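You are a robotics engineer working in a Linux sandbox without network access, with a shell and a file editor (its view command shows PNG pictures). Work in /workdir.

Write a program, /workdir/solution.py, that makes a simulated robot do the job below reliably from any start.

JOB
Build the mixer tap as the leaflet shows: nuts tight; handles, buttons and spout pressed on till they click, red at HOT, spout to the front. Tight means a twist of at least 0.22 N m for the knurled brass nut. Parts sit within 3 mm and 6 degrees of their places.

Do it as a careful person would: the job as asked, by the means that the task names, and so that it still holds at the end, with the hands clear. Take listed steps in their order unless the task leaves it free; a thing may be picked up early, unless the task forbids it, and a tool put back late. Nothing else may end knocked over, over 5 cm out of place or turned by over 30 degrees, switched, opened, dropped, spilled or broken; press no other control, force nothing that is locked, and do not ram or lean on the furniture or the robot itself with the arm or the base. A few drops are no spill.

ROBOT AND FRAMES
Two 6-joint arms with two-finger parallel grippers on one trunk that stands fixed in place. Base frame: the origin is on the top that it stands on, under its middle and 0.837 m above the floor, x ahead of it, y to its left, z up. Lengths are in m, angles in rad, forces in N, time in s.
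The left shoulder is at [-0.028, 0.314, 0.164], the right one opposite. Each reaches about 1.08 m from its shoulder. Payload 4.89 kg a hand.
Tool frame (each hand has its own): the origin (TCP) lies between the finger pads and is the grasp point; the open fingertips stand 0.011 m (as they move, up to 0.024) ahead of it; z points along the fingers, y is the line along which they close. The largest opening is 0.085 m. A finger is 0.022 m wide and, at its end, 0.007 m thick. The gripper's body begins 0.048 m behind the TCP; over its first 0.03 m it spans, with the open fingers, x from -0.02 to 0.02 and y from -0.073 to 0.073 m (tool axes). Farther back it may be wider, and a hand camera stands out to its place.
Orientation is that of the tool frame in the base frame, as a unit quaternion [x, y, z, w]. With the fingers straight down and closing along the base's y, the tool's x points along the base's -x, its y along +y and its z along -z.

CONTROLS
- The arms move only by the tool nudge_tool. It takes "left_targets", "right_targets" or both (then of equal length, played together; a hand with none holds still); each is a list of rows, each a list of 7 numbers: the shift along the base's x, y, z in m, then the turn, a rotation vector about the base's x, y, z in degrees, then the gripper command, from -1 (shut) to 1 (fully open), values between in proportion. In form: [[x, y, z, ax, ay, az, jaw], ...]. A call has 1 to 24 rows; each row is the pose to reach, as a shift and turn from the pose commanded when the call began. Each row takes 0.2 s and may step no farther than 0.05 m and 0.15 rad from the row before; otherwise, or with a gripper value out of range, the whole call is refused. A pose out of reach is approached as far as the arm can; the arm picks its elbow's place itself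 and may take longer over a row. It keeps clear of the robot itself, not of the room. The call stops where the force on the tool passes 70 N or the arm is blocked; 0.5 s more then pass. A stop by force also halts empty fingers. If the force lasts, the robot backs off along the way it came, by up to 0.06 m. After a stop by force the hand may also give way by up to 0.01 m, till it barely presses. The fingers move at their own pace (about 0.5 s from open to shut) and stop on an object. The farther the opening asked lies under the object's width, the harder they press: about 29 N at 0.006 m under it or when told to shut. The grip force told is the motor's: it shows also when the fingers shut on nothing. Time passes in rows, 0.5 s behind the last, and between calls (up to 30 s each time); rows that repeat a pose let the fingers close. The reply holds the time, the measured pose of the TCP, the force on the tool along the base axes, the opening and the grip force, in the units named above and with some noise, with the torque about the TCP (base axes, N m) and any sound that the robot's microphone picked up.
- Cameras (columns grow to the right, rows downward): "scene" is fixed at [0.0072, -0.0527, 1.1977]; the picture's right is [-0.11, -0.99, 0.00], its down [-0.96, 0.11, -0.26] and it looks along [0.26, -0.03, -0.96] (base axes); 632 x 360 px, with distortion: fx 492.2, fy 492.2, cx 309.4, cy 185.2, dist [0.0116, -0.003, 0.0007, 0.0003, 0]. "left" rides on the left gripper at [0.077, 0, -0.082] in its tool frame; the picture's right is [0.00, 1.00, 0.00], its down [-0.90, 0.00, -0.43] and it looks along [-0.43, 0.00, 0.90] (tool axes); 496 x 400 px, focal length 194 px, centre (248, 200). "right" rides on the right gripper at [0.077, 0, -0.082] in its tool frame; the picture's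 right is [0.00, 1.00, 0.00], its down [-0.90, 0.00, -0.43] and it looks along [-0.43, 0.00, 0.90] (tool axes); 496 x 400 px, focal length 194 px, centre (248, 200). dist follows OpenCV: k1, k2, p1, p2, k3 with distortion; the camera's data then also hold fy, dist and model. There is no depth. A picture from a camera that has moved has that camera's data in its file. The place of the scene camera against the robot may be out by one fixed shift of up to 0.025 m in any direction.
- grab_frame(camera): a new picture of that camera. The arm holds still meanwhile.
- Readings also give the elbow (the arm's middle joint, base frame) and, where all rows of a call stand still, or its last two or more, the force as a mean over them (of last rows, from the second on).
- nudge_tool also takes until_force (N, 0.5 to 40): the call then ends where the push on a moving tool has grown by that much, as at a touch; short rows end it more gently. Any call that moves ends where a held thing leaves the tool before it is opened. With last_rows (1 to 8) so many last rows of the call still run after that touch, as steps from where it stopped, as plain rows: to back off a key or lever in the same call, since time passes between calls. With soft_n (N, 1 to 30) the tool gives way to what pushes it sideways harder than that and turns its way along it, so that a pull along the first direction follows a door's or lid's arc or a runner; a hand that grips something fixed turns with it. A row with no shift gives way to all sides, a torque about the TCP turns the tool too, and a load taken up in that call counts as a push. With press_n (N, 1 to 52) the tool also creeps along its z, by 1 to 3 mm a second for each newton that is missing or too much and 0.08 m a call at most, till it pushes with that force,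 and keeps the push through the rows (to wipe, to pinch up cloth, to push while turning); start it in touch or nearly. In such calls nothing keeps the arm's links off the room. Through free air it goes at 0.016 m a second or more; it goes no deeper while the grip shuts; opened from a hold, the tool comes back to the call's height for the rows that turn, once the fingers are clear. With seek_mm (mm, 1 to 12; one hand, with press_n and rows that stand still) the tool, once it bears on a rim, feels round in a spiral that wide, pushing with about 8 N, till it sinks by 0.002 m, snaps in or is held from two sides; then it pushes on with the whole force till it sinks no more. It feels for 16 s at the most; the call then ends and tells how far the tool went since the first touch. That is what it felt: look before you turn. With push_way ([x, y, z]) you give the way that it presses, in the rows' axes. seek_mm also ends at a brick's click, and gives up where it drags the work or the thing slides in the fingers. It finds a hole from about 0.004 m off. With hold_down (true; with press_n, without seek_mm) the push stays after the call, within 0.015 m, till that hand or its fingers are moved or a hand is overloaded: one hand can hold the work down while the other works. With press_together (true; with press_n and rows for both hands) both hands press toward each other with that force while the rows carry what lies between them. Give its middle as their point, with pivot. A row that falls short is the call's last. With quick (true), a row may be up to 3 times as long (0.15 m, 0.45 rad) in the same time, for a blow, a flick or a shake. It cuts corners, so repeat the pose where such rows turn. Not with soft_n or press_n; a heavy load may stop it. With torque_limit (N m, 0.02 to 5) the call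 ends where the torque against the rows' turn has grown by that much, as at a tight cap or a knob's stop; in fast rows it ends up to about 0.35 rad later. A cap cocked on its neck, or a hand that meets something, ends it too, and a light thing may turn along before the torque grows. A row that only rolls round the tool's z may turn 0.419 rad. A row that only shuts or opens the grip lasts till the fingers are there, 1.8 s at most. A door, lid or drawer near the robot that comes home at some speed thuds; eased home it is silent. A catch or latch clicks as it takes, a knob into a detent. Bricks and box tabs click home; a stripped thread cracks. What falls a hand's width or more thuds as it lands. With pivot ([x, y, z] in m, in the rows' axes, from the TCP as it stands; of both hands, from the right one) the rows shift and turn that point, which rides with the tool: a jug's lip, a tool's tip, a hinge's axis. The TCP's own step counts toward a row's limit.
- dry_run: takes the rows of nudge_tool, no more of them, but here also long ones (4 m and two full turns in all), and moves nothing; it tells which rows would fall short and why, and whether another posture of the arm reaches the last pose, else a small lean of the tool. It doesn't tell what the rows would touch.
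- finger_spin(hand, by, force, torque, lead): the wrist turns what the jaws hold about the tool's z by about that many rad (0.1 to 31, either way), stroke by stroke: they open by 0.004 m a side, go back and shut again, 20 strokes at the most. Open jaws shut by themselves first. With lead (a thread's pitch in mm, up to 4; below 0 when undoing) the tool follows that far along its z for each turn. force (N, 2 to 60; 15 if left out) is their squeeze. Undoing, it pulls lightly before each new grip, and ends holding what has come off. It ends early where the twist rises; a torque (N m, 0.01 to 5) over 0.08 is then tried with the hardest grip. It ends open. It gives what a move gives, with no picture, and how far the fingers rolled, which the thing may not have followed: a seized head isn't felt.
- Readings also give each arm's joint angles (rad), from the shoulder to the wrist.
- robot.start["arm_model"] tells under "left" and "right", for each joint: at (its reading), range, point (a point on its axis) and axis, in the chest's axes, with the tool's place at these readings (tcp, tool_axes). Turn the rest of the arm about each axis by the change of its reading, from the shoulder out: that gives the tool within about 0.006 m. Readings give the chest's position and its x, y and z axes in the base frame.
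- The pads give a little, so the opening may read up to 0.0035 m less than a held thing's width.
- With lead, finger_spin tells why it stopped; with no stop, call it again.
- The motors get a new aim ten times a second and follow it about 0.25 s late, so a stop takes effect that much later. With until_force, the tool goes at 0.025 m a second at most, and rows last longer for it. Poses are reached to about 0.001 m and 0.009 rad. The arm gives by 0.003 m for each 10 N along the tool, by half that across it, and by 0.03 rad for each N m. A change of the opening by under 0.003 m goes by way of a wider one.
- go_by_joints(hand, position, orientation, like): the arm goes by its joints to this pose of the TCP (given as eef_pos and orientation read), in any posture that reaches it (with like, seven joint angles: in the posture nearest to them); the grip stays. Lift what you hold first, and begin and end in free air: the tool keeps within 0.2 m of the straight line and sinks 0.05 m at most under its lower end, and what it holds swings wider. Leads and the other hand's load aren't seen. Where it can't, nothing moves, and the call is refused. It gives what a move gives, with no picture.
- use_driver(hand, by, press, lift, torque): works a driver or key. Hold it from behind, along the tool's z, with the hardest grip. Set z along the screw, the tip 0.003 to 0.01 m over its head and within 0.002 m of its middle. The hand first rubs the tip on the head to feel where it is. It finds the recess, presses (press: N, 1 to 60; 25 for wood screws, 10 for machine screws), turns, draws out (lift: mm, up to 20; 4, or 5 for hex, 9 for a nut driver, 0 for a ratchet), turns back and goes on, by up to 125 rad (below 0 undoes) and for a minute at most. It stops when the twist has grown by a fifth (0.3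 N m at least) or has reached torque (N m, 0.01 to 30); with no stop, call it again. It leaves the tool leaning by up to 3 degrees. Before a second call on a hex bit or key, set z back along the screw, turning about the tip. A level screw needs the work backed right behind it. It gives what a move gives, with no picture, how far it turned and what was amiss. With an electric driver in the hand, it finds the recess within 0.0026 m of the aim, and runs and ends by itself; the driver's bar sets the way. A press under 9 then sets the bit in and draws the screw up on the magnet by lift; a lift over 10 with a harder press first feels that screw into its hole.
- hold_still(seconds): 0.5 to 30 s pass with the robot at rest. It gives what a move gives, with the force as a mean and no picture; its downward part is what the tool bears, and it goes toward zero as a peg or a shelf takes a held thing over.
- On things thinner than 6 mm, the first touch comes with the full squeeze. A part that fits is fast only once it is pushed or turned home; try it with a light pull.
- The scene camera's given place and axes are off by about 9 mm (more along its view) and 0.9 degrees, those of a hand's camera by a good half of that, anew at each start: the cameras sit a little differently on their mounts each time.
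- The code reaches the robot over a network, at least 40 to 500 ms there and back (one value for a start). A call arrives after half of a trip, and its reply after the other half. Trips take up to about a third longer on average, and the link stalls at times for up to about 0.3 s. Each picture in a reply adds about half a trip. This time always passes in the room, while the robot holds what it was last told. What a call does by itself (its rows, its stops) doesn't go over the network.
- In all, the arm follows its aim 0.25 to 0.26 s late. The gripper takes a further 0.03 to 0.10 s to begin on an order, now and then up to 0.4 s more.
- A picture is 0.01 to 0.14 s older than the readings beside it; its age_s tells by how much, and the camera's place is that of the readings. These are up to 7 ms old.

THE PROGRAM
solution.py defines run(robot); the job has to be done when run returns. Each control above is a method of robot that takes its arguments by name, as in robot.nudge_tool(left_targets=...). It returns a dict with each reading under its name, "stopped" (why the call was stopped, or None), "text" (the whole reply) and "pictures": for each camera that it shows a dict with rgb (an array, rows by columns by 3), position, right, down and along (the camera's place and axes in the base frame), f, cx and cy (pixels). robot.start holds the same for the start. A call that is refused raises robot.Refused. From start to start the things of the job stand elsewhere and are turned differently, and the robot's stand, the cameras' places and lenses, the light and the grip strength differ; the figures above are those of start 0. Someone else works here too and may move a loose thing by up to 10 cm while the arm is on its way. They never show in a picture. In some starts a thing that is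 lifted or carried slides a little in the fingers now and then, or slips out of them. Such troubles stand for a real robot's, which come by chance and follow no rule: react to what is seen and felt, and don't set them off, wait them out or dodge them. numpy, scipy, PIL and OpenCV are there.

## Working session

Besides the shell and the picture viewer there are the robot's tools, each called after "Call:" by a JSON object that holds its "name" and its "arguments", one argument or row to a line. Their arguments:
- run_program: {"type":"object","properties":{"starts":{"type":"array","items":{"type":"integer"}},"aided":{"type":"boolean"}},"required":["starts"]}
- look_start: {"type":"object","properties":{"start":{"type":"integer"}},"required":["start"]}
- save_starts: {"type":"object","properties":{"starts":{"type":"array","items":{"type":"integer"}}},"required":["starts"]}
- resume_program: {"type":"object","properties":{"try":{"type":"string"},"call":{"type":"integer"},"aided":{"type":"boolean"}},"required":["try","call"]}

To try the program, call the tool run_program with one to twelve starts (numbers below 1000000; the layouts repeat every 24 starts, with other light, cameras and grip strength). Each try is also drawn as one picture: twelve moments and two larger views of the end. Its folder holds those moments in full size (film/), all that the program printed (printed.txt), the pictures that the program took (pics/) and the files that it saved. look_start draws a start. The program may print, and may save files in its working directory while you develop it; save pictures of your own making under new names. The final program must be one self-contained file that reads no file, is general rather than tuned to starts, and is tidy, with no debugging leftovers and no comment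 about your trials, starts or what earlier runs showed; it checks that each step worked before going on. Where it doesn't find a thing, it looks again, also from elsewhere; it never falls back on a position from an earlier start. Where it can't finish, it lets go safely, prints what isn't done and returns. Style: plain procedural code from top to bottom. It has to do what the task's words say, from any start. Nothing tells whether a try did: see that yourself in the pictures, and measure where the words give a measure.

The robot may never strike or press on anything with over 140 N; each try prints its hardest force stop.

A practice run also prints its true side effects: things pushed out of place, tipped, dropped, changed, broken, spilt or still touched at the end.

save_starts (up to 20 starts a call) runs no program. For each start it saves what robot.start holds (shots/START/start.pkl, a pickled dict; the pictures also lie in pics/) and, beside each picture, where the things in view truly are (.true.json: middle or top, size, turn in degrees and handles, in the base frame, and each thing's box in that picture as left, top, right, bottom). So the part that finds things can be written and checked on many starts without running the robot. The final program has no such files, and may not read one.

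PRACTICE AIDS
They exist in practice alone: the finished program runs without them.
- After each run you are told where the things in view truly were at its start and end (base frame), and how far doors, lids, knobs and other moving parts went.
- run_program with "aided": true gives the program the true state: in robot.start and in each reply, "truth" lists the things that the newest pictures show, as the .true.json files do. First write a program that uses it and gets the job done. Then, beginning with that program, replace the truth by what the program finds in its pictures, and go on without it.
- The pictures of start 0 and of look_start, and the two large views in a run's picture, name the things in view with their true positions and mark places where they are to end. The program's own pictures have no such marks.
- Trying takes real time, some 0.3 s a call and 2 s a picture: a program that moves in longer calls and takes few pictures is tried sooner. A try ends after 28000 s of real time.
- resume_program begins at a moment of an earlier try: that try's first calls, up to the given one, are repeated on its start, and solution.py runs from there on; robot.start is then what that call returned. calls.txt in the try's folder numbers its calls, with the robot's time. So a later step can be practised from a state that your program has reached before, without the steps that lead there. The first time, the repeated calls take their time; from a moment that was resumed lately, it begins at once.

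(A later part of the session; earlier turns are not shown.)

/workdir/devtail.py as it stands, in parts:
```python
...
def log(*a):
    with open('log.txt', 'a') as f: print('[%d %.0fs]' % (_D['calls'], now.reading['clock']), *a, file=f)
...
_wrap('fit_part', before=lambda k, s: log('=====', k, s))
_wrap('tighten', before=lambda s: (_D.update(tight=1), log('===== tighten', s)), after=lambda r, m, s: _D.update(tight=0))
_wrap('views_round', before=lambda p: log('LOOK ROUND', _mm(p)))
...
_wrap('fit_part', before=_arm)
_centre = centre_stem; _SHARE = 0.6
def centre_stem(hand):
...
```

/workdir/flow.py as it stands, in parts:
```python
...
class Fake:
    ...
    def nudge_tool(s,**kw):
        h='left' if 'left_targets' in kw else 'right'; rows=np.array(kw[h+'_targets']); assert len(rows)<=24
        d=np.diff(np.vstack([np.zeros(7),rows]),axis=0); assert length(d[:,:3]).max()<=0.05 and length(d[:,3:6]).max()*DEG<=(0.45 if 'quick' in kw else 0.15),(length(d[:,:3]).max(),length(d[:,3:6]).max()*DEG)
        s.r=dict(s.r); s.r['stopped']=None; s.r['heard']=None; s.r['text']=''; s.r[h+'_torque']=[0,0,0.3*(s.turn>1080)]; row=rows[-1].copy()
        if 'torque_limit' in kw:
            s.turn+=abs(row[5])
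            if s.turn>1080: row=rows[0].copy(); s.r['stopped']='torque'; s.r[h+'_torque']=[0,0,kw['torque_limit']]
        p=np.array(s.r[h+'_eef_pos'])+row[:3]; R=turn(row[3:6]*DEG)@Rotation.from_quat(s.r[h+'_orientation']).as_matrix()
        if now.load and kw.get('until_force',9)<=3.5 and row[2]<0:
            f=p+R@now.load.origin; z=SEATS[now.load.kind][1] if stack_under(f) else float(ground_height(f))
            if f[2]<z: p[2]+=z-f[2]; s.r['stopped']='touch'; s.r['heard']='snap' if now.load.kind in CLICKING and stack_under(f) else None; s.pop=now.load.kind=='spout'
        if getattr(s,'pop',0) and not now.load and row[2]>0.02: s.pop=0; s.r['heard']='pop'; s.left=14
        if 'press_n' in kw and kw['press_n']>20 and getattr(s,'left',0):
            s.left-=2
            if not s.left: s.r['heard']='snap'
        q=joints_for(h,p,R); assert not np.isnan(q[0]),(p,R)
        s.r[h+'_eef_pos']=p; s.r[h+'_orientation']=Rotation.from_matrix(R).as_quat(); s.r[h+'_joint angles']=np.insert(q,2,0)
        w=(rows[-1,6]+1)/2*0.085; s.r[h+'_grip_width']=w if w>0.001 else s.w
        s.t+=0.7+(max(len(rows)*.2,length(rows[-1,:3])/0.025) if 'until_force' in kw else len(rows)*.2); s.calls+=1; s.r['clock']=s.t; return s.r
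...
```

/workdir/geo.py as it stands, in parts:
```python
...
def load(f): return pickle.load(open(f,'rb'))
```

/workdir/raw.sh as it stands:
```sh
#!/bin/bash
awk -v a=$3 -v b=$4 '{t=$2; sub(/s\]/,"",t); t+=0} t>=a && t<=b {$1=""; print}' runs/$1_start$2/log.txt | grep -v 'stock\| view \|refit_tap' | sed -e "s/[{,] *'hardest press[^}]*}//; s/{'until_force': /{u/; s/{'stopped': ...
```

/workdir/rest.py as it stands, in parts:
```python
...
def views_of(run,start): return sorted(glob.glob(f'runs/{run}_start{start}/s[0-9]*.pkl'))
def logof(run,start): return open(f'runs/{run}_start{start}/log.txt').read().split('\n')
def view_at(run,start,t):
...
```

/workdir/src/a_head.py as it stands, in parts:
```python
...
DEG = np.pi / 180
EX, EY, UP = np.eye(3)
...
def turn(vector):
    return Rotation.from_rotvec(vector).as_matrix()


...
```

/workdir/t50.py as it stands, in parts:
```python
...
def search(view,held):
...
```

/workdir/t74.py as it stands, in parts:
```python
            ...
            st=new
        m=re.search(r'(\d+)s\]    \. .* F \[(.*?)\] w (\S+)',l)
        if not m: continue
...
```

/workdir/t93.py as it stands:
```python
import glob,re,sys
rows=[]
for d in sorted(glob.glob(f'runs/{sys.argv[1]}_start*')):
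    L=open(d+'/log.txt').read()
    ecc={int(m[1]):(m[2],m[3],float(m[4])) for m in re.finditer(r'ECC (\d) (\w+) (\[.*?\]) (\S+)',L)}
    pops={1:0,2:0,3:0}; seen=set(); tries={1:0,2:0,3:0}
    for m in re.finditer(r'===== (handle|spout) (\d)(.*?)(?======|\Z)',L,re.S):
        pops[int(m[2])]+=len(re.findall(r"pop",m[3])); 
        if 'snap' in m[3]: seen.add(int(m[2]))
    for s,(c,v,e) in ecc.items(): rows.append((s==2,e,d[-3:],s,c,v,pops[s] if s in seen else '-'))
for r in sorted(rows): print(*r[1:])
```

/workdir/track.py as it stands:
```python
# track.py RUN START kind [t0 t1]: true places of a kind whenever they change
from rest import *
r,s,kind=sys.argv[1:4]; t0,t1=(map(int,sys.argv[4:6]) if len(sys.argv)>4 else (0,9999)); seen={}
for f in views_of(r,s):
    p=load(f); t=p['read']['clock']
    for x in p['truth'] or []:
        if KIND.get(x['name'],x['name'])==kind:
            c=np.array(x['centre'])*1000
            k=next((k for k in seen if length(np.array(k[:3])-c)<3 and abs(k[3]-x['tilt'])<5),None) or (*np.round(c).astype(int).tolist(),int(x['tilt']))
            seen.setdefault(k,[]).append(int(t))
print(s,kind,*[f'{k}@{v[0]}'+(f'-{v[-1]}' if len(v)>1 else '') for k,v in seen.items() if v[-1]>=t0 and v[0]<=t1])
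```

```bash
cd /workdir; cat > t94.py <<'E'
from rest import *
P=lambda l:np.array(re.search(r'\[([-\d. ]+)\] F',l)[1].split(),float)
Fo=lambda l:np.array(re.search(r'F \[(.*?)\]',l)[1].split(','),float)
W=lambda l:float(re.search(r' w (\S+)',l)[1])
A=[]
for d in sorted(glob.glob('runs/040_start*')):
    for s in open(d+'/log.txt').read().split('===== tighten')[1:]:
        if 'centre_stem' not in s or 'ECC' not in s: continue
        st=int(s[1]); L=s.split('ECC')[0].split('\n'); v=re.search(r'view (s\d+_(\w+))',s); r=load(f'{d}/{v[1]}.pkl')['read']
        y0=Rotation.from_quat(r[v[2]+'_orientation']).as_matrix()[:,1]
        cs=[i for i,l in enumerate(L) if l.endswith('centre_stem')]; ce=[i for i,l in enumerate(L) if l.endswith('centred')]; fe=[i for i,l in enumerate(L) if 'FEEL' in l]
        o=f'{d[-3:]} {st}'
        for c,e,f in zip(cs[-2:],ce[-2:],fe[::-1]):
            a=int(L[f].split()[4]); y=turn(-UP*a*DEG)@y0
            loose=P(L[c+2])@y; pinch=[l for l in L[c:e] if ' w ' in l and W(l)<0.02]
            stem=(P(L[f-5])+P(L[f-4]))@y/2; nut=(P(L[f-11])+P(L[f-10]))@y/2
            assert W(L[f-5])<.02 and W(L[f-11])>.03
            pin=P(pinch[-1])@y if pinch else np.nan; opn=P(L[L.index(pinch[-1])+1])@y if pinch else np.nan
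            o+=f' | {a:2d}: loose-tight {loose-nut:5.2f} (F {Fo(L[c+2])@y:4.1f}) pinch-tight {pin-nut:5.2f} open {opn-pin:5.2f} stem-pinch {stem-pin:5.2f} n{e-c-7}'
            A.append((st==2,a==0,loose-nut,pin-nut,stem-pin,stem-nut))
        print(o)
A=np.array(A)
for m in (0,1):
  for z in (0,1): print(m,z,np.sqrt(np.nanmean(A[(A[:,0]==m)&(A[:,1]==z),2:]**2,0)))
E
python3 t94.py | sed 's/loose-tight/l-t/g; s/pinch-tight/p-t/g; s/stem-pinch/s-p/g'
```

```text
721 3 | 90: l-t  0.27 (F -0.1) p-t  0.24 open  0.00 s-p -0.81 n8 |  0: l-t  0.24 (F  0.4) p-t  0.23 open -0.00 s-p -0.20 n2
721 2 | 90: l-t -0.22 (F  2.7) p-t -0.29 open -0.00 s-p  0.32 n1 |  0: l-t -0.21 (F  1.3) p-t   nan open   nan s-p   nan n12
725 1 | 90: l-t  0.60 (F  1.6) p-t  0.47 open  0.00 s-p -0.71 n1 |  0: l-t  0.06 (F  0.6) p-t  0.28 open  0.66 s-p  0.02 n1
725 2 | 80: l-t  0.23 (F  0.1) p-t  0.12 open  0.00 s-p -0.10 n1 |  0: l-t  0.41 (F -1.2) p-t  0.36 open  0.00 s-p -0.03 n1
726 1 | 90: l-t -0.10 (F  0.3) p-t  0.06 open  0.00 s-p  0.10 n1 |  0: l-t -0.17 (F  2.9) p-t -0.10 open  0.00 s-p -0.41 n6
727 1 | 90: l-t  0.10 (F  1.3) p-t  0.13 open  0.00 s-p -0.25 n3 |  0: l-t -0.29 (F  0.3) p-t   nan open   nan s-p   nan n12
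727 2 | 80: l-t  0.57 (F -0.1) p-t  0.42 open  0.00 s-p -0.68 n2 |  0: l-t -0.05 (F -0.2) p-t -0.18 open  0.00 s-p  0.33 n1
728 1 | 90: l-t -0.33 (F  3.1) p-t -0.25 open  0.00 s-p  0.41 n1 |  0: l-t -0.10 (F -1.3) p-t -0.12 open  0.00 s-p  0.08 n3
728 3 | 90: l-t -0.62 (F  0.3) p-t -0.69 open  0.00 s-p  1.14 n6 |  0: l-t -0.16 (F  1.4) p-t -0.14 open  0.10 s-p  0.23 n1
728 2 | 90: l-t -0.04 (F -2.2) p-t -0.22 open -0.00 s-p -0.50 n8 |  0: l-t  0.33 (F -0.5) p-t  0.49 open  0.00 s-p  0.07 n2
729 1 | 90: l-t -0.44 (F -2.9) p-t -0.25 open  0.00 s-p  0.12 n1 |  0: l-t -0.84 (F  0.0) p-t -0.96 open  0.00 s-p  0.79 n3
729 3 | 90: l-t -0.25 (F -2.0) p-t   nan open   nan s-p   nan n12 |  0: l-t  0.06 (F -2.5) p-t -0.04 open  0.00 s-p  0.10 n1
730 1 | 90: l-t  0.03 (F -0.8) p-t   nan open   nan s-p   nan n12 |  0: l-t  0.00 (F  0.7) p-t  0.03 open  0.00 s-p  0.03 n1
730 3 | 90: l-t  0.65 (F -0.6) p-t  0.74 open -0.09 s-p -0.50 n13 |  0: l-t -0.05 (F  3.4) p-t -0.12 open  0.00 s-p  0.31 n1
732 1 | 90: l-t -0.10 (F  3.1) p-t -0.34 open -0.00 s-p  0.17 n12 |  0: l-t -0.51 (F  2.6) p-t   nan open   nan s-p   nan n12
732 3 | 90: l-t  0.59 (F -1.5) p-t   nan open   nan s-p   nan n12 |  0: l-t  0.38 (F  0.3) p-t  0.44 open  0.09 s-p -0.39 n1
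732 2 | 80: l-t  0.30 (F -2.2) p-t  0.21 open  0.00 s-p -0.10 n13 |  0: l-t -0.24 (F -2.5) p-t   nan open   nan s-p   nan n12
733 3 | 90: l-t  0.55 (F -1.7) p-t  0.53 open  0.00 s-p -0.46 n5 |  0: l-t  0.23 (F -0.1) p-t  0.40 open -0.00 s-p -0.39 n1
733 2 | 90: l-t  0.25 (F  0.0) p-t -0.02 open  0.08 s-p  0.01 n14 |  0: l-t -0.10 (F -0.1) p-t -0.01 open -0.00 s-p  0.11 n1
736 1 | 90: l-t -0.71 (F  0.2) p-t -0.67 open  0.00 s-p  0.63 n2 |  0: l-t -0.58 (F  0.2) p-t -0.56 open -0.00 s-p  0.69 n1
736 3 | 60: l-t  0.65 (F -3.8) p-t   nan open   nan s-p   nan n12 |  0: l-t  0.95 (F  0.1) p-t  1.13 open -0.00 s-p -0.91 n1
736 2 | 80: l-t  0.12 (F -0.2) p-t  0.25 open  0.00 s-p -0.06 n16 |  0: l-t  0.15 (F -2.8) p-t -0.06 open  0.00 s-p -0.30 n3
737 1 | 90: l-t -0.21 (F -0.4) p-t -0.20 open  0.00 s-p -0.40 n10 |  0: l-t  0.30 (F -0.6) p-t  0.30 open  0.00 s-p -0.19 n8
737 3 | 90: l-t  0.98 (F  0.6) p-t   nan open   nan s-p   nan n12 |  0: l-t  0.37 (F -1.9) p-t  0.42 open  0.00 s-p -0.26 n1
0 0 [0.5  0.44 0.56 0.29]
0 1 [0.41 0.47 0.43 0.21]
1 0 [0.29 0.25 0.34 0.3 ]
1 1 [0.24 0.28 0.21 0.33]
```

```bash
cd /workdir; cat > t95.py <<'E'
from rest import *
P=lambda l:np.array(re.search(r'\[([-\d. ]+)\] F',l)[1].split(),float)
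Fo=lambda l:np.array(re.search(r'F \[(.*?)\]',l)[1].split(','),float)
W=lambda l:float(re.search(r' w (\S+)',l)[1])
for d in sorted(glob.glob('runs/040_start*')):
    for s in open(d+'/log.txt').read().split('===== tighten')[1:]:
        if 'centre_stem' not in s or 'ECC' not in s: continue
        st=int(s[1]); L=s.split('ECC')[0].split('\n'); v=re.search(r'view (s\d+_(\w+))',s); r=load(f'{d}/{v[1]}.pkl')['read']
        y0=Rotation.from_quat(r[v[2]+'_orientation']).as_matrix()[:,1]
        cs=[i for i,l in enumerate(L) if l.endswith('centre_stem')]; ce=[i for i,l in enumerate(L) if l.endswith('centred')]; fe=[i for i,l in enumerate(L) if 'FEEL' in l]
        for c,e,f in zip(cs[-2:],ce[-2:],fe[::-1]):
            a=int(L[f].split()[4]); y=turn(-UP*a*DEG)@y0; p0=P(L[c+2])
            if e-c>11: print(d[-3:],st,a,' '.join(('*' if W(l)<.02 else '')+'%.1f'%((P(l)-p0)@y) for l in L[c+3:e-1]),'| z',' '.join('%.0f'%(P(l)-p0)[2] for l in L[c+3:e-1] if W(l)<.02), 'w',[W(l) for l in L[c+3:e-1] if W(l)<.04])
E
python3 t95.py
```

```text
721 3 90 0.1 1.0 0.5 0.5 1.0 -0.5 -0.5 0.4 -0.0 *-0.0 -0.0 | z 15 w [0.0178]
721 2 0 0.1 -0.4 -0.4 -0.5 -0.5 -0.5 -0.5 -0.5 -0.5 -0.5 -0.0 0.6 -0.5 0.6 0.5 | z  w []
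726 1 0 0.1 -0.7 -0.8 0.4 -0.2 -0.2 0.1 *0.1 0.1 | z 16 w [0.0178]
727 1 0 -0.0 -0.2 -0.2 -0.2 0.3 0.3 0.3 0.3 0.3 -0.2 -0.2 -0.2 -0.2 0.4 0.4 | z  w []
728 3 90 -0.1 -0.4 -0.5 0.1 *0.2 0.2 0.0 *-0.1 -0.1 | z 16 15 w [0.018, 0.0183]
728 2 90 0.7 -1.1 0.8 0.8 0.5 0.5 0.5 -1.0 -0.1 *-0.2 -0.2 | z 16 w [0.0154]
729 3 90 0.8 -1.4 0.6 0.6 -0.8 0.3 0.6 0.6 0.7 0.7 -0.4 -0.3 -0.5 -0.5 -0.6 | z  w []
730 1 90 0.0 -0.6 -0.5 -0.4 0.2 0.2 0.2 0.2 0.2 0.2 0.3 0.3 0.4 -0.5 -0.3 | z  w []
730 3 90 0.0 -0.6 0.5 0.6 0.6 0.6 -0.7 -0.7 -0.6 -0.6 0.3 -0.6 -0.6 0.0 *0.1 0.0 | z 16 w [0.0176]
732 1 90 0.0 1.0 0.4 0.4 0.4 -0.4 -0.4 -0.9 -0.9 -0.6 -0.6 -0.6 -0.2 *-0.2 -0.2 | z 16 w [0.0177]
732 1 0 -1.0 0.3 0.3 0.3 -0.9 -0.9 0.5 0.3 0.9 1.0 1.0 1.0 -0.6 -0.6 -0.6 | z  w []
732 3 90 0.4 1.1 1.1 0.4 0.4 -0.7 -0.7 -0.5 0.7 0.7 0.7 0.7 0.4 -0.5 -0.5 | z  w []
732 2 80 0.5 0.8 0.8 -0.5 -0.5 -1.0 -0.6 -0.2 -0.3 0.3 0.3 0.3 -0.5 -0.0 *-0.1 -0.1 | z 15 w [0.0161]
732 2 0 1.1 -0.4 -0.6 -0.5 -0.5 0.6 1.0 0.6 0.6 -0.3 -0.3 0.2 0.2 0.2 0.2 | z  w []
733 3 90 -0.0 0.4 0.3 -0.3 -0.3 -0.0 *-0.0 -0.0 | z 15 w [0.0182]
733 2 90 -0.1 0.3 0.4 0.3 0.3 0.6 -0.1 *-0.3 -0.2 -0.3 -0.3 -0.3 -0.3 0.5 -0.4 -0.3 -0.4 | z 16 w [0.0158]
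736 3 60 0.9 1.2 1.0 -0.5 -0.5 -0.4 0.4 -0.5 -0.5 -0.5 -0.5 -0.5 -0.5 0.5 0.5 | z  w []
736 2 80 0.1 0.9 0.3 -0.4 -0.4 -0.2 *-0.3 -0.3 0.0 *0.1 0.1 -0.4 -0.4 -0.4 -0.4 -0.4 -0.4 0.2 0.2 | z 17 15 w [0.0155, 0.016]
737 1 90 0.0 -0.7 0.5 0.4 0.4 0.4 0.4 0.4 0.4 -0.7 0.0 *0.0 0.0 | z 16 w [0.0178]
737 1 0 0.0 -1.3 0.2 0.2 0.3 0.4 0.4 -0.7 0.0 *0.0 0.0 | z 16 w [0.0183]
737 3 90 -0.1 0.5 -0.5 -0.5 0.6 0.5 0.4 0.4 0.6 -0.6 -0.5 -0.5 -0.5 0.7 0.7 | z  w []
```

```bash
cd /workdir; ./raw.sh 040 727 1105 1160 150; echo ...;  ./raw.sh 040 727 1160 1480 150 | grep "p10\|refit\|TROUB" | sed 's/R 6 {p10.0} \[[^]]*\]//; s/ w 0.0[0-9]*//' | awk '{printf "%s | ", $0} NR%3==0{print ""}' | sed 's/ F / /g; s/foot //g'
```

```text
1106s] R 2 [380.5 5. 138.5] F [0.4 -0.9 -0.2] w 0.0354
1107s] R 2 [379.6 5.7 138.5] F [-0.4 -0.1 0.3] w 0.0354
1108s] R 24 {u3.5} [379.8 5.8 135. ] F [0.8 -0.5 0.3] w 0.0354 foot [-0.3 0.1 100.4] TOUCH5
1110s] R 6 {p10.0} [380.1 5.4 134.9] F [-1.6 -1.5 9.9] w 0.0354 foot [0.3 -0.2 100.3]
1111s] R 3 [380.3 5.3 136.6] F [0.3 0.5 -0.8] w 0.0354
1113s] R 24 {u3.5} [380.8 6. 135.3] F [-1.3 0.3 -0.6] w 0.0354 foot [1. 0.5 100.7] TOUCH4
1115s] R 6 {p10.0} [381.1 5.8 135.1] F [-1.3 -1.7 10.3] w 0.0354 foot [1.3 0.2 100.5]
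1116s] R 3 [380.2 6.3 136.4] F [-0.7 -0.6 -0.6] w 0.0354
1117s] R 23 {u3.5} [380.3 6.2 135. ] F [0.1 -0.3 0.4] w 0.0354 foot [0.3 0.5 100.4] TOUCH3
1119s] R 6 {p10.0} [380.4 6.2 134.9] F [-1.8 -2.6 9.8] w 0.0354 foot [0.5 0.5 100.3]
1120s] R 3 [380.3 4.7 136.8] F [0.8 -1.0 -0.7] w 0.0354
1122s] R 24 {u3.5} [380.6 4.9 134.7] F [-0.1 -0.3 0.0] w 0.0354 foot [0.7 -0.9 100.1] TOUCH4
1123s] R 6 {p10.0} [380.6 4.9 134.6] F [-1.5 -1.7 10.8] w 0.0354 foot [0.7 -0.9 100. ]
1125s] R 3 [380.4 6.1 137.4] F [-0.5 0.2 -0.7] w 0.0354
1126s] R 24 {u3.5} [381.4 6.9 135.3] F [-0.6 0.5 0.4] w 0.0354 foot [1.5 1.1 100.7] TOUCH4
1128s] R 6 {p10.0} [381.5 6.6 135.2] F [0.4 -1.8 11.5] w 0.0354 foot [1.6 1. 100.6]
1129s] R 3 [378.9 5.1 137.1] F [-0.5 0.1 -1.2] w 0.0354
1130s] R 24 {u3.5} [378.9 4.9 135. ] F [-0.3 -0.9 -0.1] w 0.0354 foot [-1.1 -0.7 100.4] TOUCH3
1132s] R 6 {p10.0} [379. 4.9 134.9] F [-1.0 -2.2 8.8] w 0.0354 foot [-1. -0.7 100.3]
1134s] R 3 [380.9 4.5 136.9] F [-0.6 0.5 -0.8] w 0.0354
1135s] R 24 {u3.5} [381.1 4.3 134.8] F [-0.2 -0.4 0.1] w 0.0354 foot [1.1 -1.3 100.2] TOUCH3
1137s] R 6 {p10.0} [381.1 4.4 134.7] F [-1.0 -2.3 10.0] w 0.0354 foot [1.1 -1.2 100.1]
1138s] R 3 [380. 5.4 137. ] F [0.2 -0.2 -1.8] w 0.0354
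1139s] R 24 {u3.5} [379.6 6.2 135.1] F [0.1 -0.1 0.3] w 0.0354 foot [-0.4 0.6 100.5] TOUCH4
1141s] R 6 {p10.0} [379.7 6.2 134.9] F [-1.1 -1.3 10.5] w 0.0354 foot [-0.4 0.5 100.3]
1142s] R 3 [378.9 5.2 137.3] F [-0.4 0.4 -0.9] w 0.0354
1144s] R 24 {u3.5} [379.1 5.4 134.8] F [0.2 0.2 0.1] w 0.0354 foot [-1. -0.3 100.2] TOUCH4
1146s] R 6 {p10.0} [379.2 5.4 134.7] F [-1.0 -1.2 9.7] w 0.0354 foot [-0.7 -0.3 100.1]
1147s] R 3 [381.4 6.2 137.1] F [-0.5 0.6 -0.7] w 0.0354
1148s] R 24 {u3.5} [381.2 6.3 135.2] F [-0.3 0.1 0.4] w 0.0354 foot [1.1 0.6 100.6] TOUCH3
1150s] R 6 {p10.0} [381.3 6.4 135.1] F [-1.0 -2.1 8.8] w 0.0354 foot [1.3 0.6 100.5]
1151s] R 3 [378.2 6.5 136.1] F [-0.4 0.6 0.0] w 0.0354
1152s] R 23 {u3.5} [378.3 6.4 135.2] F [0.7 0.2 0.6] w 0.0354 foot [-1.8 0.7 100.6] TOUCH3
1154s] R 6 {p10.0} [378.4 6.5 135.1] F [-1.5 -1.8 9.4] w 0.0354 foot [-1.6 0.7 100.5]
1156s] R 3 [381.3 3.3 136.7] F [-0.2 0.0 -0.2] w 0.0354
1157s] R 24 {u3.5} [381.2 3.4 134.6] F [0.0 0.3 0.0] w 0.0354 foot [1.1 -2.3 100. ] TOUCH4
1159s] R 6 {p10.0} [381.3 3.4 134.5] F [-2.3 -1.9 9.7] w 0.0354 foot [1.3 -2.4 99.9]
1160s] R 3 [381.1 7.7 136.3] F [-0.1 -0.3 0.2] w 0.0354
...
1163s]  [-0.7 -0.4 9.6] [1.4 2.1 100.8] | 1168s]  [-1.3 -2.9 10.5] [-1.3 -1.5 100. ] | 1172s]  [-1.7 -1.4 8.8] [3.1 -1.2 100.5] | 
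1177s]  [-2.3 -1.3 10.5] [-1.4 1.1 100.7] | 1181s]  [-2.7 -2.1 10.1] [-1.3 -3.4 99.6] | 1186s]  [-1.6 -2.5 9.2] [1.3 0.4 100.7] | 
1190s]  [-3.3 -3.2 6.3] [-3. -1.9 91.4] | 1195s]  [-2.0 -6.1 7.0] [-3.3 -2.2 90.7] | 1199s]  [-0.3 -6.1 9.8] [-3.2 -2. 89.8] | 
1203s]  [-2.8 -2.6 10.1] [-3.2 -2. 89.8] | 1207s]  [-5.0 -9.1 6.7] [-3.2 -1.9 89.6] | 1212s]  [-0.1 -4.1 8.9] [-3.3 -1.9 89.8] | 
1216s]  [-6.5 -1.6 7.5] [-3.2 -2. 89.9] | 1220s]  [-2.8 -11.0 8.0] [-3.1 -1.9 89.6] | 1222s] TROUBLE the handle does not go down to its seat | 
1225s] refit_load False [0. 0. 0.] turn [0. 0. 0.] TRUTH-est [1.8 0.2 0.9] tilt 13 yaw -148.0 | 1234s]  [-2.1 -1.8 9.6] [-0.7 0.6 100.6] | 1239s]  [-1.6 -1.7 9.1] [-0.4 0. 100.5] | 
1243s]  [-1.1 -1.6 9.4] [-1.5 1.2 100.7] | 1248s]  [-1.2 -2.4 9.0] [-0.3 -0.1 100.3] | 1252s]  [-1.5 -1.7 10.5] [1.3 0.8 101. ] | 
1257s]  [-1.1 -1.8 9.0] [-1.3 -0.1 100.4] | 1261s]  [-0.8 -1.5 10.6] [1.3 -0.8 100.4] | 1266s]  [-0.3 -1.7 9.4] [-0.2 2.2 100.9] | 
1270s]  [-1.2 -2.2 9.8] [-0.5 -1.2 100.3] | 1275s]  [-1.2 -0.3 9.9] [2. 1.2 100.8] | 1280s]  [-1.3 -2.1 8.9] [-1.4 1.2 100.8] | 
1284s]  [-2.8 -3.1 9.4] [1.3 -2. 100.4] | 1288s]  [-0.6 -1.6 9.2] [0.9 2.2 100.9] | 1293s]  [-1.7 -2.4 9.7] [-1. -1.3 100.3] | 
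1298s]  [0.1 -1.5 9.5] [2.3 -0.8 100.6] | 1302s]  [-0.6 -1.9 10.0] [-1.5 1.7 101. ] | 1307s]  [-1.9 -1.2 8.5] [-0.9 -1.9 100.4] | 
1311s]  [-1.2 -1.8 9.7] [1. 1.9 101.2] | 1316s]  [-1.6 -2.1 9.5] [-2.2 0.4 100.7] | 1320s]  [-0.6 -1.3 8.8] [1.9 -1.4 100.5] | 
1324s]  [-0.5 -1.2 8.6] [0.3 2.9 101. ] | 1329s]  [-1.7 -3.1 9.4] [-1.1 -1.2 100.4] | 1333s]  [-1.3 -0.3 9.7] [2.9 0.5 101. ] | 
1337s]  [-1.0 -2.1 8.9] [-2.2 1.6 101. ] | 1342s]  [-1.4 -2.8 9.9] [1.1 -3. 100. ] | 1346s]  [-1.5 -0.7 10.1] [2.7 2.1 101. ] | 
1348s] TROUBLE the handle does not go down to its seat | 1351s] refit_load False [0. 0. 0.] turn [0. 0. 0.] TRUTH-est [1.6 0. 0.7] tilt 14 yaw -148.0 | 1360s]  [-1.1 -1.0 10.2] [-0.1 0.2 100.7] | 
1364s]  [-1.3 -1.8 8.7] [0.1 0.1 100.8] | 1369s]  [-1.0 -2.0 9.3] [-0.3 -0.1 100.8] | 1373s]  [-1.5 -2.6 9.2] [0.5 0.2 100.9] | 
1377s]  [-0.2 -1.1 9.5] [1.7 1.3 101. ] | 1382s]  [-1.9 -2.6 9.6] [-1.1 0.5 100.9] | 1386s]  [-1.6 -2.3 9.8] [1.7 -0.5 100.9] | 
1391s]  [-2.3 -2.5 12.2] [0.9 2.1 101. ] | 1395s]  [-1.1 -1.0 9.4] [-1. -1.5 100. ] | 1400s]  [-1.0 -1.6 9.9] [1.7 1.1 100.9] | 
1404s]  [-0.9 -1.5 9.1] [-2. 0.5 100.8] | 1408s]  [-1.4 -2.1 9.4] [-0.1 -1.8 100.4] | 1413s]  [-1.6 -1.3 9.9] [0.4 2.8 101.3] | 
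1417s]  [-1.4 -1.6 10.0] [-1.8 -1.4 100.3] | 1422s]  [-0.7 -2.8 10.5] [2.2 -1.1 100.9] | 1426s]  [-1.0 -1.3 8.8] [-1.1 2.6 101.1] | 
1431s]  [-1.5 -2.0 9.7] [-0.2 -2.8 100.2] | 1435s]  [-1.0 -0.8 8.9] [2.7 1.4 101. ] | 1439s]  [-1.6 -1.7 9.1] [-2.4 -0. 100.5] | 
1444s]  [-2.0 -1.4 8.6] [1.6 -2.3 100.4] | 1448s]  [-0.7 -1.1 9.1] [0.1 2.6 101.2] | 1453s]  [-1.6 -2.7 8.9] [-1.3 -2.3 100.3] | 
1457s]  [-0.9 -1.1 9.6] [3.2 0.3 100.8] | 1461s]  [-0.9 -1.9 11.1] [-2.6 3.4 101.4] | 1466s]  [-1.4 -2.4 9.3] [-0.1 -2.6 100.5] | 
1470s]  [-1.3 -1.4 9.9] [1. 2.9 101.2] | 1471s] TROUBLE the handle does not go down to its seat | 
```

```bash
cd /workdir; ./raw.sh 040 727 1471 1670 170 | grep -v "^[0-9]*s\] [RL] [0-9]* \[" | head -50; python3 track.py 040 727 handle | tail
```

```text
1471s] TROUBLE the handle does not go down to its seat
1472s] PUT ASIDE
1472s] SET DOWN handle [336.1 -154.9 34.6]
1477s] R 6 {u3} [335.9 -155.7 43.4] F [-0.1 0.3 -0.2] w 0.0345 foot [-123.4 -31.9 8.8]
1480s] R 14 {u3} [335.8 -156. 35.5] F [0.1 -0.9 -0.3] w 0.0345 foot [-123.5 -32.2 0.9] TOUCH8
1483s] LOOK ROUND [337.7 -157.2 15.4]
1507s] nearest (('handle' 342 -155 14 0) 'TRUTH-est [-0.2 -0.3 0.5] tilt 0 yaw -164.0')
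1507s] ===== handle 1
1507s] plan handle R lean 0 [0. 0.] open 51 tilt 0 [342.2 -154.7 0. ] world -0 -0 seat
1511s] colour 0.92 score 0.42 handle
1511s] closer [-0.1 -0.2 0. ] TRUTH-est [-0.1 -0.1 0.5] tilt 0 yaw -164.0
1516s] R 16 {u5} [342. -154.6 39.9] F [-0.2 0.8 0.4] w 0.0517
1518s] R 3 {u5} [342.2 -154. 31.1] F [-0.6 0.1 0.0] w 0.0517
1525s] load [-0.5 0. 31.8] [-0.0062 0. -1. ] w 35.7
1530s] refit_load False [0. 0. 0.] turn [0. 0. 0.] TRUTH-est [0.5 0.5 0.2] tilt 1 yaw -149.0
1530s] guide 0.63 socket top-socket [0. 0. 0.]
1533s] R 3 {u5} [381.5 6.5 144.2] F [0.0 0.3 0.9] w 0.0357 foot [-1. 0.6 112.4]
1535s] R 3 {u3.5} [382.1 6.6 135.1] F [0.0 0.4 -1.0] w 0.0357 foot [-0.2 0.5 103.3]
1538s] R 24 {u3.5} [382.7 6. 131.9] F [-0.2 -0.2 -0.6] w 0.0357 foot [0.2 0. 100.1] TOUCH5
1540s] R 6 {p10.0} [382.2 5.7 115.7] F [-0.2 -0.3 -0.4] w 0.0357 foot [-0.3 -0.3 83.9]
1540s] seated foot [-0.3 -0.3 83.9] clicked False
1540s] press_home
1542s] R 6 {p14.0} [382.3 5.2 113. ] F [-5.9 -4.7 13.4] w 0.0357 snap
1546s] colour 0.91 score 0.50 handle
1546s] shows_seated True handle 1 score 0.50 dz -0.3 col 0.91
1546s] PLACED handle TRUTH-est [-0.4 0.1 -0.5] tilt 0 yaw -149.0
1546s] ===== handle 3
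1546s] plan handle L lean 45 [3.5 0. ] open 51 tilt 0 [392.1 -494.5 10. ] world 45 45 seat
1568s] colour 0.82 score 0.55 handle
1568s] closer [0.4 -0.3 0. ] TRUTH-est [-0.4 0.8 0.5] tilt 0 yaw 170.0
1575s] L 24 {u5} [385.1 -483.5 51.9] F [-0.8 0.6 -0.2] w 0.051
1576s] L 3 {u5} [385.1 -483.5 43.5] F [0.8 0.0 0.9] w 0.051
1583s] . hold_ R 0 {'seconds': 1.0} [-426.7 -678.6 335.6] F [-0.3 0.6 -0.6] w 0.0457
1588s] . hold_ R 0 {'seconds': 1.0} [-426.7 -678.6 335.5] F [-0.1 0.1 -0.5] w 0.0457
1588s] TROUBLE the fingers did not get the handle
1588s] LOOK ROUND [392.4 -494.8 24.5]
1629s] nearest (('handle' 391 -492 24 0) 'TRUTH-est [-0.1 -0.3 0.5] tilt 0 yaw 170.0')
1629s] ===== handle 3
1629s] plan handle L lean 45 [7. 0.] open 51 tilt 0 [391.1 -491.7 10. ] world 45 45 seat
1648s] colour 0.82 score 0.53 handle
1648s] closer [0.4 -0.4 0. ] TRUTH-est [-0.4 0.1 0.5] tilt 0 yaw 170.0
1655s] L 24 {u5} [386.9 -484.8 51.2] F [0.1 0.1 -0.7] w 0.0518
1657s] L 3 {u5} [386.1 -485.6 42.5] F [0.1 0.6 -0.3] w 0.0518
1662s] . hold_ R 0 {'seconds': 1.0} [-425.8 -677. 333.2] F [0.7 -0.1 0.7] w 0.0458
1667s] . hold_ R 0 {'seconds': 1.0} [-425.8 -677.1 333.2] F [0.4 0.0 1.0] w 0.0458
1667s] TROUBLE the fingers did not get the handle
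1667s] LOOK ROUND [391.4 -492.1 24.5]
727 handle (387, -399, 25, 0)@11-1078 (392, -494, 25, 0)@31-2118 (413, -1, 136, 12)@1099-1350 (342, -155, 15, 0)@1485-1511 (376, -24, 135, 1)@1529 (382, 5, 96, 0)@1546-2118 (390, -490, 25, 0)@1842-2041
```

```bash
cd /workdir; ./raw.sh 040 727 1071 1101 150 | grep -v "^[0-9]*s\] [RL] [0-9][0-9] \["; ./raw.sh 040 727 1575 1590 150; grep "plan handle" runs/040_start727/log.txt | cut -c1-130; grep -A3 "hold_ right" runs/040_start727/log.txt | grep "nudge" | sed -n 1,3p;  grep -n "" runs/040_start727/calls.txt | awk '$0~/ 158[0-9]/' | head -5 | cut -c1-300
```

```text
1071s] colour 0.77 score 0.63 cover
1071s] shows_seated True cover 1 score 0.63 dz 0.8 col 0.77
1071s] PLACED cover TRUTH-est [0.3 0.6 0. ] tilt 0 yaw -83.0
1071s] ===== handle 1
1071s] plan handle R lean 15 [3.5 0. ] open 51 tilt 0 [386.9 -399.3 10. ] world 15 15 seat
1078s] R 1 [386.2 -397.4 139.3] F [0.0 0.1 0.2] w 0.0505
1079s] colour 0.82 score 0.69 handle
1079s] closer [-0. 0. 0.] TRUTH-est [0.1 0.2 0.5] tilt 0 yaw 174.0
1080s] R 1 [386.4 -397.1 139.8] F [-0.5 0.1 0.8] w 0.0505
1085s] R 22 {u5} [385.2 -397.9 52.6] F [0.1 0.8 0.4] w 0.0505
1086s] R 3 {u5} [385.2 -397.9 43.1] F [-0.2 -0.1 1.2] w 0.0505
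1087s] R 2 [385.2 -397.7 44. ] F [0.2 -0.3 0.2] w 0.0505
1089s] R 2 [385.9 -397.2 44.6] F [-0.4 0.3 3.2] w 0.0354
1090s] R 4 [384.4 -397.9 64.7] F [-0.1 -0.7 -1.0] w 0.0354
1090s] load [6.9 0. 34. ] [-0.2599 0. -0.9656] w 35.4
1092s] R 3 [384.3 -396.4 127.7] F [0.1 0.4 0.3] w 0.0354
1098s] R 1 [409. -0.1 154.4] F [0.0 0.6 -1.1] w 0.0354
1100s] refit_load False [0. 0. 0.] turn [0. 0. 0.] TRUTH-est [2. 0. 0.8] tilt 12 yaw -148.0
1100s] guide 0.64 socket top-socket [0. 0. 0.]
1575s] L 24 {u5} [385.1 -483.5 51.9] F [-0.8 0.6 -0.2] w 0.051
1576s] L 3 {u5} [385.1 -483.5 43.5] F [0.8 0.0 0.9] w 0.051
1577s] L 2 [385.1 -483.5 43.3] F [0.1 -0.3 0.1] w 0.051
1578s] L 2 [385.2 -485.1 42. ] F [1.5 0.1 0.2] w 0.051
1579s] L 2 [385.9 -484.3 42.3] F [0.3 -0.7 0.2] w 0.051
1580s] L 2 [385.9 -484.2 42.2] F [-1.3 -0.4 0.7] w 0.051
1582s] L 2 [386. -484.2 49.5] F [0.7 -0.8 11.9] w 0.0187
1583s] . hold_ R 0 {'seconds': 1.0} [-426.7 -678.6 335.6] F [-0.3 0.6 -0.6] w 0.0457
1585s] L 2 [385.9 -484. 49.4] F [0.8 0.2 0.8] w 0.0518
1587s] L 5 [385.4 -483.9 147.4] F [-0.4 0.6 -0.4] w 0.0518
1588s] . hold_ R 0 {'seconds': 1.0} [-426.7 -678.6 335.5] F [-0.1 0.1 -0.5] w 0.0457
1588s] TROUBLE the fingers did not get the handle
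1588s] LOOK ROUND [392.4 -494.8 24.5]
[621 1071s] plan handle right lean 15 [3.5 0. ] open 51 tilt 0 [ 386.9 -399.3   10. ] world 15 15 seat
[912 1507s] plan handle right lean 0 [0. 0.] open 51 tilt 0 [ 342.2 -154.7    0. ] world -0 -0 seat
[941 1546s] plan handle left lean 45 [3.5 0. ] open 51 tilt 0 [ 392.1 -494.5   10. ] world 45 45 seat
[979 1629s] plan handle left lean 45 [7. 0.] open 51 tilt 0 [ 391.1 -491.7   10. ] world 45 45 seat
[1013 1706s] plan handle left lean 45 [7. 0.] open 51 tilt 0 [ 391.5 -491.7   10. ] world 45 45 seat
[1048 1784s] plan handle left lean 45 [3.5 0. ] open 51 tilt 0 [ 392.  -492.8   10. ] world 45 45 seat
[1085 1864s] plan handle left lean 45 [7. 0.] open 51 tilt 0 [ 389.4 -490.1   10. ] world 45 45 seat
[1121 1944s] plan handle left lean 45 [7. 0.] open 51 tilt 0 [ 390.4 -490.3   10. ] world 45 45 seat
[1156 2022s] plan handle left lean 45 [7. 0.] open 51 tilt 0 [ 390.1 -490.8   10. ] world 45 45 seat
[1190 2098s] plan handle left lean 45 [7. 0.] open 51 tilt 0 [ 390.  -491.5   10. ] world 45 45 seat
[958 1585s]    . nudge left 2  [ 385.9 -484.    49.4] F [0.8, 0.2, 0.8] w 0.0518   
[959 1587s]    . nudge left 5  [ 385.4 -483.9  147.4] F [-0.4, 0.6, -0.4] w 0.0518   
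[961 1594s]    . nudge left 24  [310.3 293.5 269.6] F [0.5, -0.5, -0.3] w 0.0518   
956:956 1581.7 s nudge_tool
957:957 1583.3 s hold_still
958:958 1585.0 s nudge_tool
959:959 1586.6 s nudge_tool
960:960 1588.2 s hold_still
```

```bash
cd /workdir; for d in runs/03[5-9]_start* runs/040_start*; do awk -v d=${d#runs/} '/plan handle/{if(pl)print pl" ?"; $1=""; pl=d" "$2" "$5" lean "$7" "$8$9$10; match($0,/tilt [0-9]*/); pl=pl" "substr($0,RSTART,RLENGTH); if($0~/RELAY/)pl=pl" RELAY"} pl&&/\] load /{pl=pl" w"$NF} pl&&/refit_load/{n=index($0,"TRUTH"); print pl, $4, (n?substr($0,n+9):""); pl=""} pl&&/TROUBLE|SET DOWN/{$1="";$2="";print pl,substr($0,1,40); pl=""}' $d/log.txt; done | sed 's/_start/:/; s/open//; s/  */ /g' > /tmp/h.txt; grep -c "lean 0 " /tmp/h.txt; grep "lean 0 " /tmp/h.txt | grep -o "\] tilt [0-9]* yaw" | awk '{print $3}' | sort -n | uniq -c | tr '\n' ' '; echo; grep -v "lean 0 " /tmp/h.txt | grep "tilt 0 " | cut -c1-130
```

```text
59
     19 0      23 1       4 2       1 3 
035:318 1050s] right lean 7 [0,0]room tilt 0 w-0.9929] score [0.8 0.3 0.3] tilt 5 yaw 22.0
035:318 1108s] right lean 7 [0,0]room tilt 0 w-0.9922] score [-0.4 0.1 0. ] tilt 0 yaw 22.0
035:319 921s] right lean 7 [0,0]room tilt 0 TROUBLE something is in the way of the
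035:319 961s] right lean 7 [0,0]room tilt 0 TROUBLE something is in the way of the
035:319 1001s] right lean 7 [0,0]room tilt 0 TROUBLE something is in the way of the
035:319 1041s] right lean 7 [0,0]room tilt 0 TROUBLE something is in the way of the
035:319 1081s] right lean 7 [0,0]room tilt 0 TROUBLE something is in the way of the
035:319 1121s] right lean 7 [0,0]room tilt 0 TROUBLE something is in the way of the
035:319 1162s] right lean 7 [0,0]room tilt 0 TROUBLE something is in the way of the
035:319 1202s] right lean 7 [0,0]room tilt 0 TROUBLE something is in the way of the
035:320 1126s] left lean 7 [0,0]room tilt 0 w-0.9923] score [-0.8 -0.1 0.4] tilt 1 yaw -34.0
035:320 1176s] right lean 7 [0,0]room tilt 0 w-0.9931] score [-120.5 55.3 -39.3] tilt 0 yaw -34.0
035:322 1630s] right lean 7 [0,0]room tilt 0 w-0.9926] score [-0.7 -0.2 0.6] tilt 1 yaw 2.0
035:322 1707s] right lean 7 [0,0]room tilt 0 w-0.9925] score [ 0.9 -0.1 0.4] tilt 3 yaw 2.0
035:324 1133s] left lean 7 [0,0]room tilt 0 w-0.9927] score [-0.4 1.3 0.1] tilt 1 yaw -120.0
035:324 1208s] right lean 7 [0,0]room tilt 0 w-0.9924] score [-121.9 48.2 -38.6] tilt 0 yaw -120.0
035:325 1367s] right lean 7 [0,0]room tilt 0 w-0.9917] score [-0.9 0.3 0. ] tilt 1 yaw -56.0
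035:325 1418s] right lean 7 [0,0]room tilt 0 w-0.9929] score [-0.3 -1.6 0.2] tilt 3 yaw -55.0
035:326 1203s] right lean 7 [0,0]room tilt 0 w-0.9926] TROUBLE a part slipped out of the fing
035:326 1256s] right lean 7 [0,0]room tilt 0 w-0.9924] score [-0.5 -0.8 0. ] tilt 0 yaw -4.0
035:328 1324s] right lean 7 [0,0]room tilt 0 w-0.9926] score [-0.2 -0.9 0.8] tilt 1 yaw 9.0
035:329 1081s] right lean 7 [0,0]room tilt 0 w-0.9924] score [ 0.1 -0.9 0.5] tilt 3 yaw -11.0
035:329 1132s] right lean 7 [0,0]room tilt 0 w-0.9927] TROUBLE a part slipped out of the fing
037:336 1608s] right lean 7 [0.0.] tilt 0 w35.9 TROUBLE a part slipped out of the fing
037:338 988s] right lean 7 [0.0.] tilt 0 w36.2 False [ 0.4 -0.7 0.4] tilt 3 yaw -14.0
037:338 1037s] right lean 7 [0.0.] tilt 0 w35.8 TROUBLE a part slipped out of the fing
037:339 1044s] right lean 7 [0.0.] tilt 0 w36.2 False [ 0.8 -0.3 0.7] tilt 2 yaw 3.0
037:339 1306s] right lean 7 [0.0.] tilt 0 w35.8 False [-0.2 -0.3 0.5] tilt 1 yaw 3.0
037:340 964s] right lean 7 [0.0.] tilt 0 w35.9 False [ 17.8 -436.8 -109.6] tilt 0 yaw -90.0
037:347 1998s] left lean 7 [0.0.] tilt 0 w36.0 False [-0.6 0.3 -0.1] tilt 0 yaw -86.0
037:347 2203s] right lean 7 [0.0.] tilt 0 w35.9 False [ 0.3 0.5 -0.2] tilt 1 yaw 5.0
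037:351 1474s] right lean 7 [0.0.] tilt 0 w35.9 False [ 100. -460.9 -107.9] tilt 0 yaw -90.0
037:351 1538s] right lean 7 [0.0.] tilt 0 w35.9 TROUBLE a part slipped out of the fing
037:351 2066s] right lean 7 [7.0.] tilt 0 TROUBLE the handle is not where it was
037:354 1173s] right lean 7 [0.0.] tilt 0 w35.9 TROUBLE a part slipped out of the fing
037:354 1238s] right lean 7 [0.0.] tilt 0 w35.4 False [-0.9 -0.6 0.7] tilt 2 yaw -44.0
037:356 1206s] right lean 7 [0.0.] tilt 0 w35.9 False [ 0.8 -1. 0.9] tilt 2 yaw 1.0
037:356 1261s] left lean 7 [0.0.] tilt 0 w35.8 TROUBLE a part slipped out of the fing
037:358 1484s] left lean 7 [0.0.] tilt 0 w35.7 False [-0.1 0.9 -0. ] tilt 1 yaw -93.0
037:358 1590s] right lean 7 [0.0.] tilt 0 w36.1 TROUBLE a part slipped out of the fing
038:481 1052s] right lean 7 [0.0.] tilt 0 w36.0 False [ 0.9 -1. 0.3] tilt 4 yaw -15.0
038:485 1298s] right lean 7 [0.0.] tilt 0 w36.0 False [ 19.8 130.8 -38.1] tilt 0 yaw 90.0
038:486 1216s] left lean 7 [0.0.] tilt 0 w35.9 False [-1.1 0.4 -0.5] tilt 1 yaw -68.0
038:486 1670s] right lean 7 [0.0.] tilt 0 w35.9 TROUBLE a part slipped out of the fing
038:489 1128s] left lean 7 [0.0.] tilt 0 w36.2 False [-1. 0.7 -0.3] tilt 2 yaw -93.0
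038:489 1177s] right lean 7 [0.0.] tilt 0 w36.0 False [ 0.9 -0.8 0. ] tilt 1 yaw -4.0
038:490 1061s] right lean 7 [0.0.] tilt 0 w36.0 False [ 0.1 -1.2 0.7] tilt 4 yaw 2.0
038:490 1113s] right lean 7 [0.0.] tilt 0 w36.0 False [-0.6 -0.7 0.1] tilt 2 yaw 2.0
038:492 1127s] left lean 7 [0.0.] tilt 0 w36.0 False [-0.6 1. 0.7] tilt 2 yaw -121.0
038:492 1174s] right lean 7 [0.0.] tilt 0 w36.1 False [-0.1 -1.1 0.8] tilt 3 yaw -31.0
038:493 1274s] right lean 7 [0.0.] tilt 0 w35.5 False [ 1.2 -0.5 0.6] tilt 2 yaw 34.0
038:493 1331s] right lean 7 [0.0.] tilt 0 w35.7 False [-1.6 0.4 0.1] tilt 2 yaw -56.0
038:494 1046s] right lean 7 [0.0.] tilt 0 w35.3 False [ 1.1 -0.5 0.4] tilt 2 yaw -4.0
038:494 1095s] right lean 7 [0.0.] tilt 0 w35.6 False [-0.6 -0.7 -0. ] tilt 2 yaw -4.0
038:496 1365s] right lean 7 [0.0.] tilt 0 w36.1 False [-0.3 -1. 0. ] tilt 5 yaw 9.0
038:497 1140s] right lean 7 [0.0.] tilt 0 w35.8 False [ 0.6 -0. -0.3] tilt 1 yaw -12.0
038:497 1198s] right lean 7 [0.0.] tilt 0 w35.8 False [-0.4 -0.5 0.5] tilt 3 yaw -12.0
039:600 1022s] right lean 7 [0.0.] tilt 0 w36.2 False [-0.5 -0.8 0.9] tilt 2 yaw 23.0
039:602 932s] right lean 7 [0.0.] tilt 0 w35.9 False [ -15.5 -303.4 -109.1] tilt 0 yaw -87.0
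039:602 977s] right lean 7 [0.0.] tilt 0 w36.0 False [-0.2 -0.2 -0.1] tilt 1 yaw -14.0
039:603 930s] right lean 7 [0.0.] tilt 0 w35.4 False [-0.6 -1.3 0.5] tilt 3 yaw 3.0
039:603 984s] right lean 7 [0.0.] tilt 0 w35.5 False [ 0.6 -0.7 0.1] tilt 3 yaw 3.0
039:604 901s] right lean 7 [0.0.] tilt 0 w36.1 False [ 0.9 -0.8 0.7] tilt 3 yaw -5.0
039:611 914s] left lean 7 [0.0.] tilt 0 w35.8 False [-0.3 -0.1 0.2] tilt 1 yaw -86.0
039:611 954s] right lean 7 [0.0.] tilt 0 w35.9 False [ 0.4 -0.1 -0.1] tilt 2 yaw 5.0
039:615 1219s] right lean 7 [0.0.] tilt 0 w35.7 False [-0.6 -0.3 0.1] tilt 2 yaw -8.0
039:615 1472s] right lean 7 [0.0.] tilt 0 w35.7 False [ 0.2 -0.1 0.3] tilt 6 yaw -8.0
039:618 1261s] right lean 7 [0.0.] tilt 0 w35.8 True [-0.2 0.7 -2.2] tilt 5 yaw -43.0
039:619 916s] right lean 7 [0.0.] tilt 0 w36.1 False [ 0.7 -0.7 -0.5] tilt 1 yaw 1.0
039:619 970s] right lean 7 [0.0.] tilt 0 w36.2 False [-0.4 -1. -0.1] tilt 2 yaw 1.0
039:620 1848s] left lean 7 [0.0.] tilt 0 w36.0 False [-0.4 0.6 0.5] tilt 0 yaw -89.0
039:620 1890s] right lean 7 [0.0.] tilt 0 w35.8 False [ 0.2 -0.7 0.5] tilt 1 yaw 1.0
039:621 1117s] left lean 7 [0.0.] tilt 0 w36.0 False [-0.8 0. -0.4] tilt 2 yaw -97.0
039:621 1167s] right lean 7 [0.0.] tilt 0 w35.9 False [ 36.3 126.9 -39.5] tilt 0 yaw -97.0
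039:622 1117s] left lean 7 [0.0.] tilt 0 w36.0 False [-0.3 0.2 0.7] tilt 1 yaw -94.0
039:622 1206s] right lean 7 [0.0.] tilt 0 w36.0 False [ 0.7 -0.5 0.3] tilt 2 yaw -3.0
039:623 1597s] right lean 7 [0.0.] tilt 0 w36.0 False [ 0.4 -0.2 0.7] tilt 3 yaw 8.0
039:623 1652s] right lean 7 [0.0.] tilt 0 w36.1 False [-0.3 -0.5 0. ] tilt 0 yaw 8.0
040:721 1096s] right lean 7 [0.0.] tilt 0 w36.0 False [ 0.4 -0.7 0.6] tilt 3 yaw -15.0
040:725 1414s] right lean 7 [0.0.] tilt 0 w36.1 False [ 20.5 131.6 -39. ] tilt 0 yaw -179.0
040:726 1725s] left lean 7 [0.0.] tilt 0 w35.9 False [-1.4 0.3 0.5] tilt 1 yaw -68.0
040:726 1777s] right lean 7 [0.0.] tilt 0 w35.9 False [ 85.7 -152.2 -39.3] tilt 0 yaw -68.0
040:727 1071s] right lean 15 [3.50.] tilt 0 w35.4 False [2. 0. 0.8] tilt 12 yaw -148.0
040:727 1546s] left lean 45 [3.50.] tilt 0 TROUBLE the fingers did not get the ha
040:727 1629s] left lean 45 [7.0.] tilt 0 TROUBLE the fingers did not get the ha
040:727 1706s] left lean 45 [7.0.] tilt 0 TROUBLE the fingers did not get the ha
040:727 1784s] left lean 45 [3.50.] tilt 0 TROUBLE the fingers did not get the ha
040:727 1864s] left lean 45 [7.0.] tilt 0 TROUBLE the fingers did not get the ha
040:727 1944s] left lean 45 [7.0.] tilt 0 TROUBLE the fingers did not get the ha
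040:727 2022s] left lean 45 [7.0.] tilt 0 TROUBLE the fingers did not get the ha
040:727 2098s] left lean 45 [7.0.] tilt 0 TROUBLE the fingers did not get the ha
040:728 1232s] left lean 7 [0.0.] tilt 0 w36.2 False [-1.2 -0.6 0.2] tilt 1 yaw -34.0
040:728 1277s] right lean 7 [0.0.] tilt 0 w35.8 False [-120.9 55.4 -39.2] tilt 0 yaw -35.0
040:729 1401s] right lean 7 [0.0.] tilt 0 w36.0 False [0.3 0.2 0.2] tilt 1 yaw -4.0
040:729 1450s] right lean 7 [0.0.] tilt 0 w35.9 False [-0.5 -0. -0.1] tilt 0 yaw -4.0
040:730 1226s] right lean 7 [0.0.] tilt 0 w36.0 False [ 0.5 -0.4 0.3] tilt 2 yaw 3.0
040:730 1277s] right lean 7 [0.0.] tilt 0 w35.4 False [-1.1 -1.2 0. ] tilt 2 yaw 2.0
040:732 1967s] left lean 7 [0.0.] tilt 0 w36.0 False [ 0. 1.1 -0.1] tilt 1 yaw -121.0
040:732 2034s] right lean 7 [0.0.] tilt 0 w36.2 False [ 0.1 -0.1 0.6] tilt 5 yaw -31.0
040:733 1280s] right lean 7 [0.0.] tilt 0 w35.9 False [-0.2 -0.2 0.3] tilt 1 yaw -56.0
040:733 1320s] right lean 7 [0.0.] tilt 0 w36.2 False [ 0.3 -1.3 -0.1] tilt 2 yaw -56.0
040:734 1049s] right lean 7 [0.0.] tilt 0 w35.9 False [-0.7 0.1 0.3] tilt 1 yaw -4.0
040:734 1193s] right lean 7 [0.0.] tilt 0 w35.9 False [ 0.9 -1.2 0.5] tilt 2 yaw -4.0
040:736 1255s] right lean 7 [0.0.] tilt 0 w35.8 False [ 0.1 0.5 -4.2] tilt 1 yaw 8.0
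040:736 1310s] right lean 25 [3.53.] tilt 0 TROUBLE the fingers did not get the ha
040:736 1354s] right lean -25 [3.50.] tilt 0 TROUBLE a part has slid in the fingers
040:737 1384s] right lean 7 [0.0.] tilt 0 w35.9 False [-0.8 -0.4 0.9] tilt 1 yaw -12.0
040:737 1440s] right lean 7 [0.0.] tilt 0 w36.0 False [ 0.1 -0.6 0.1] tilt 2 yaw -12.0
```

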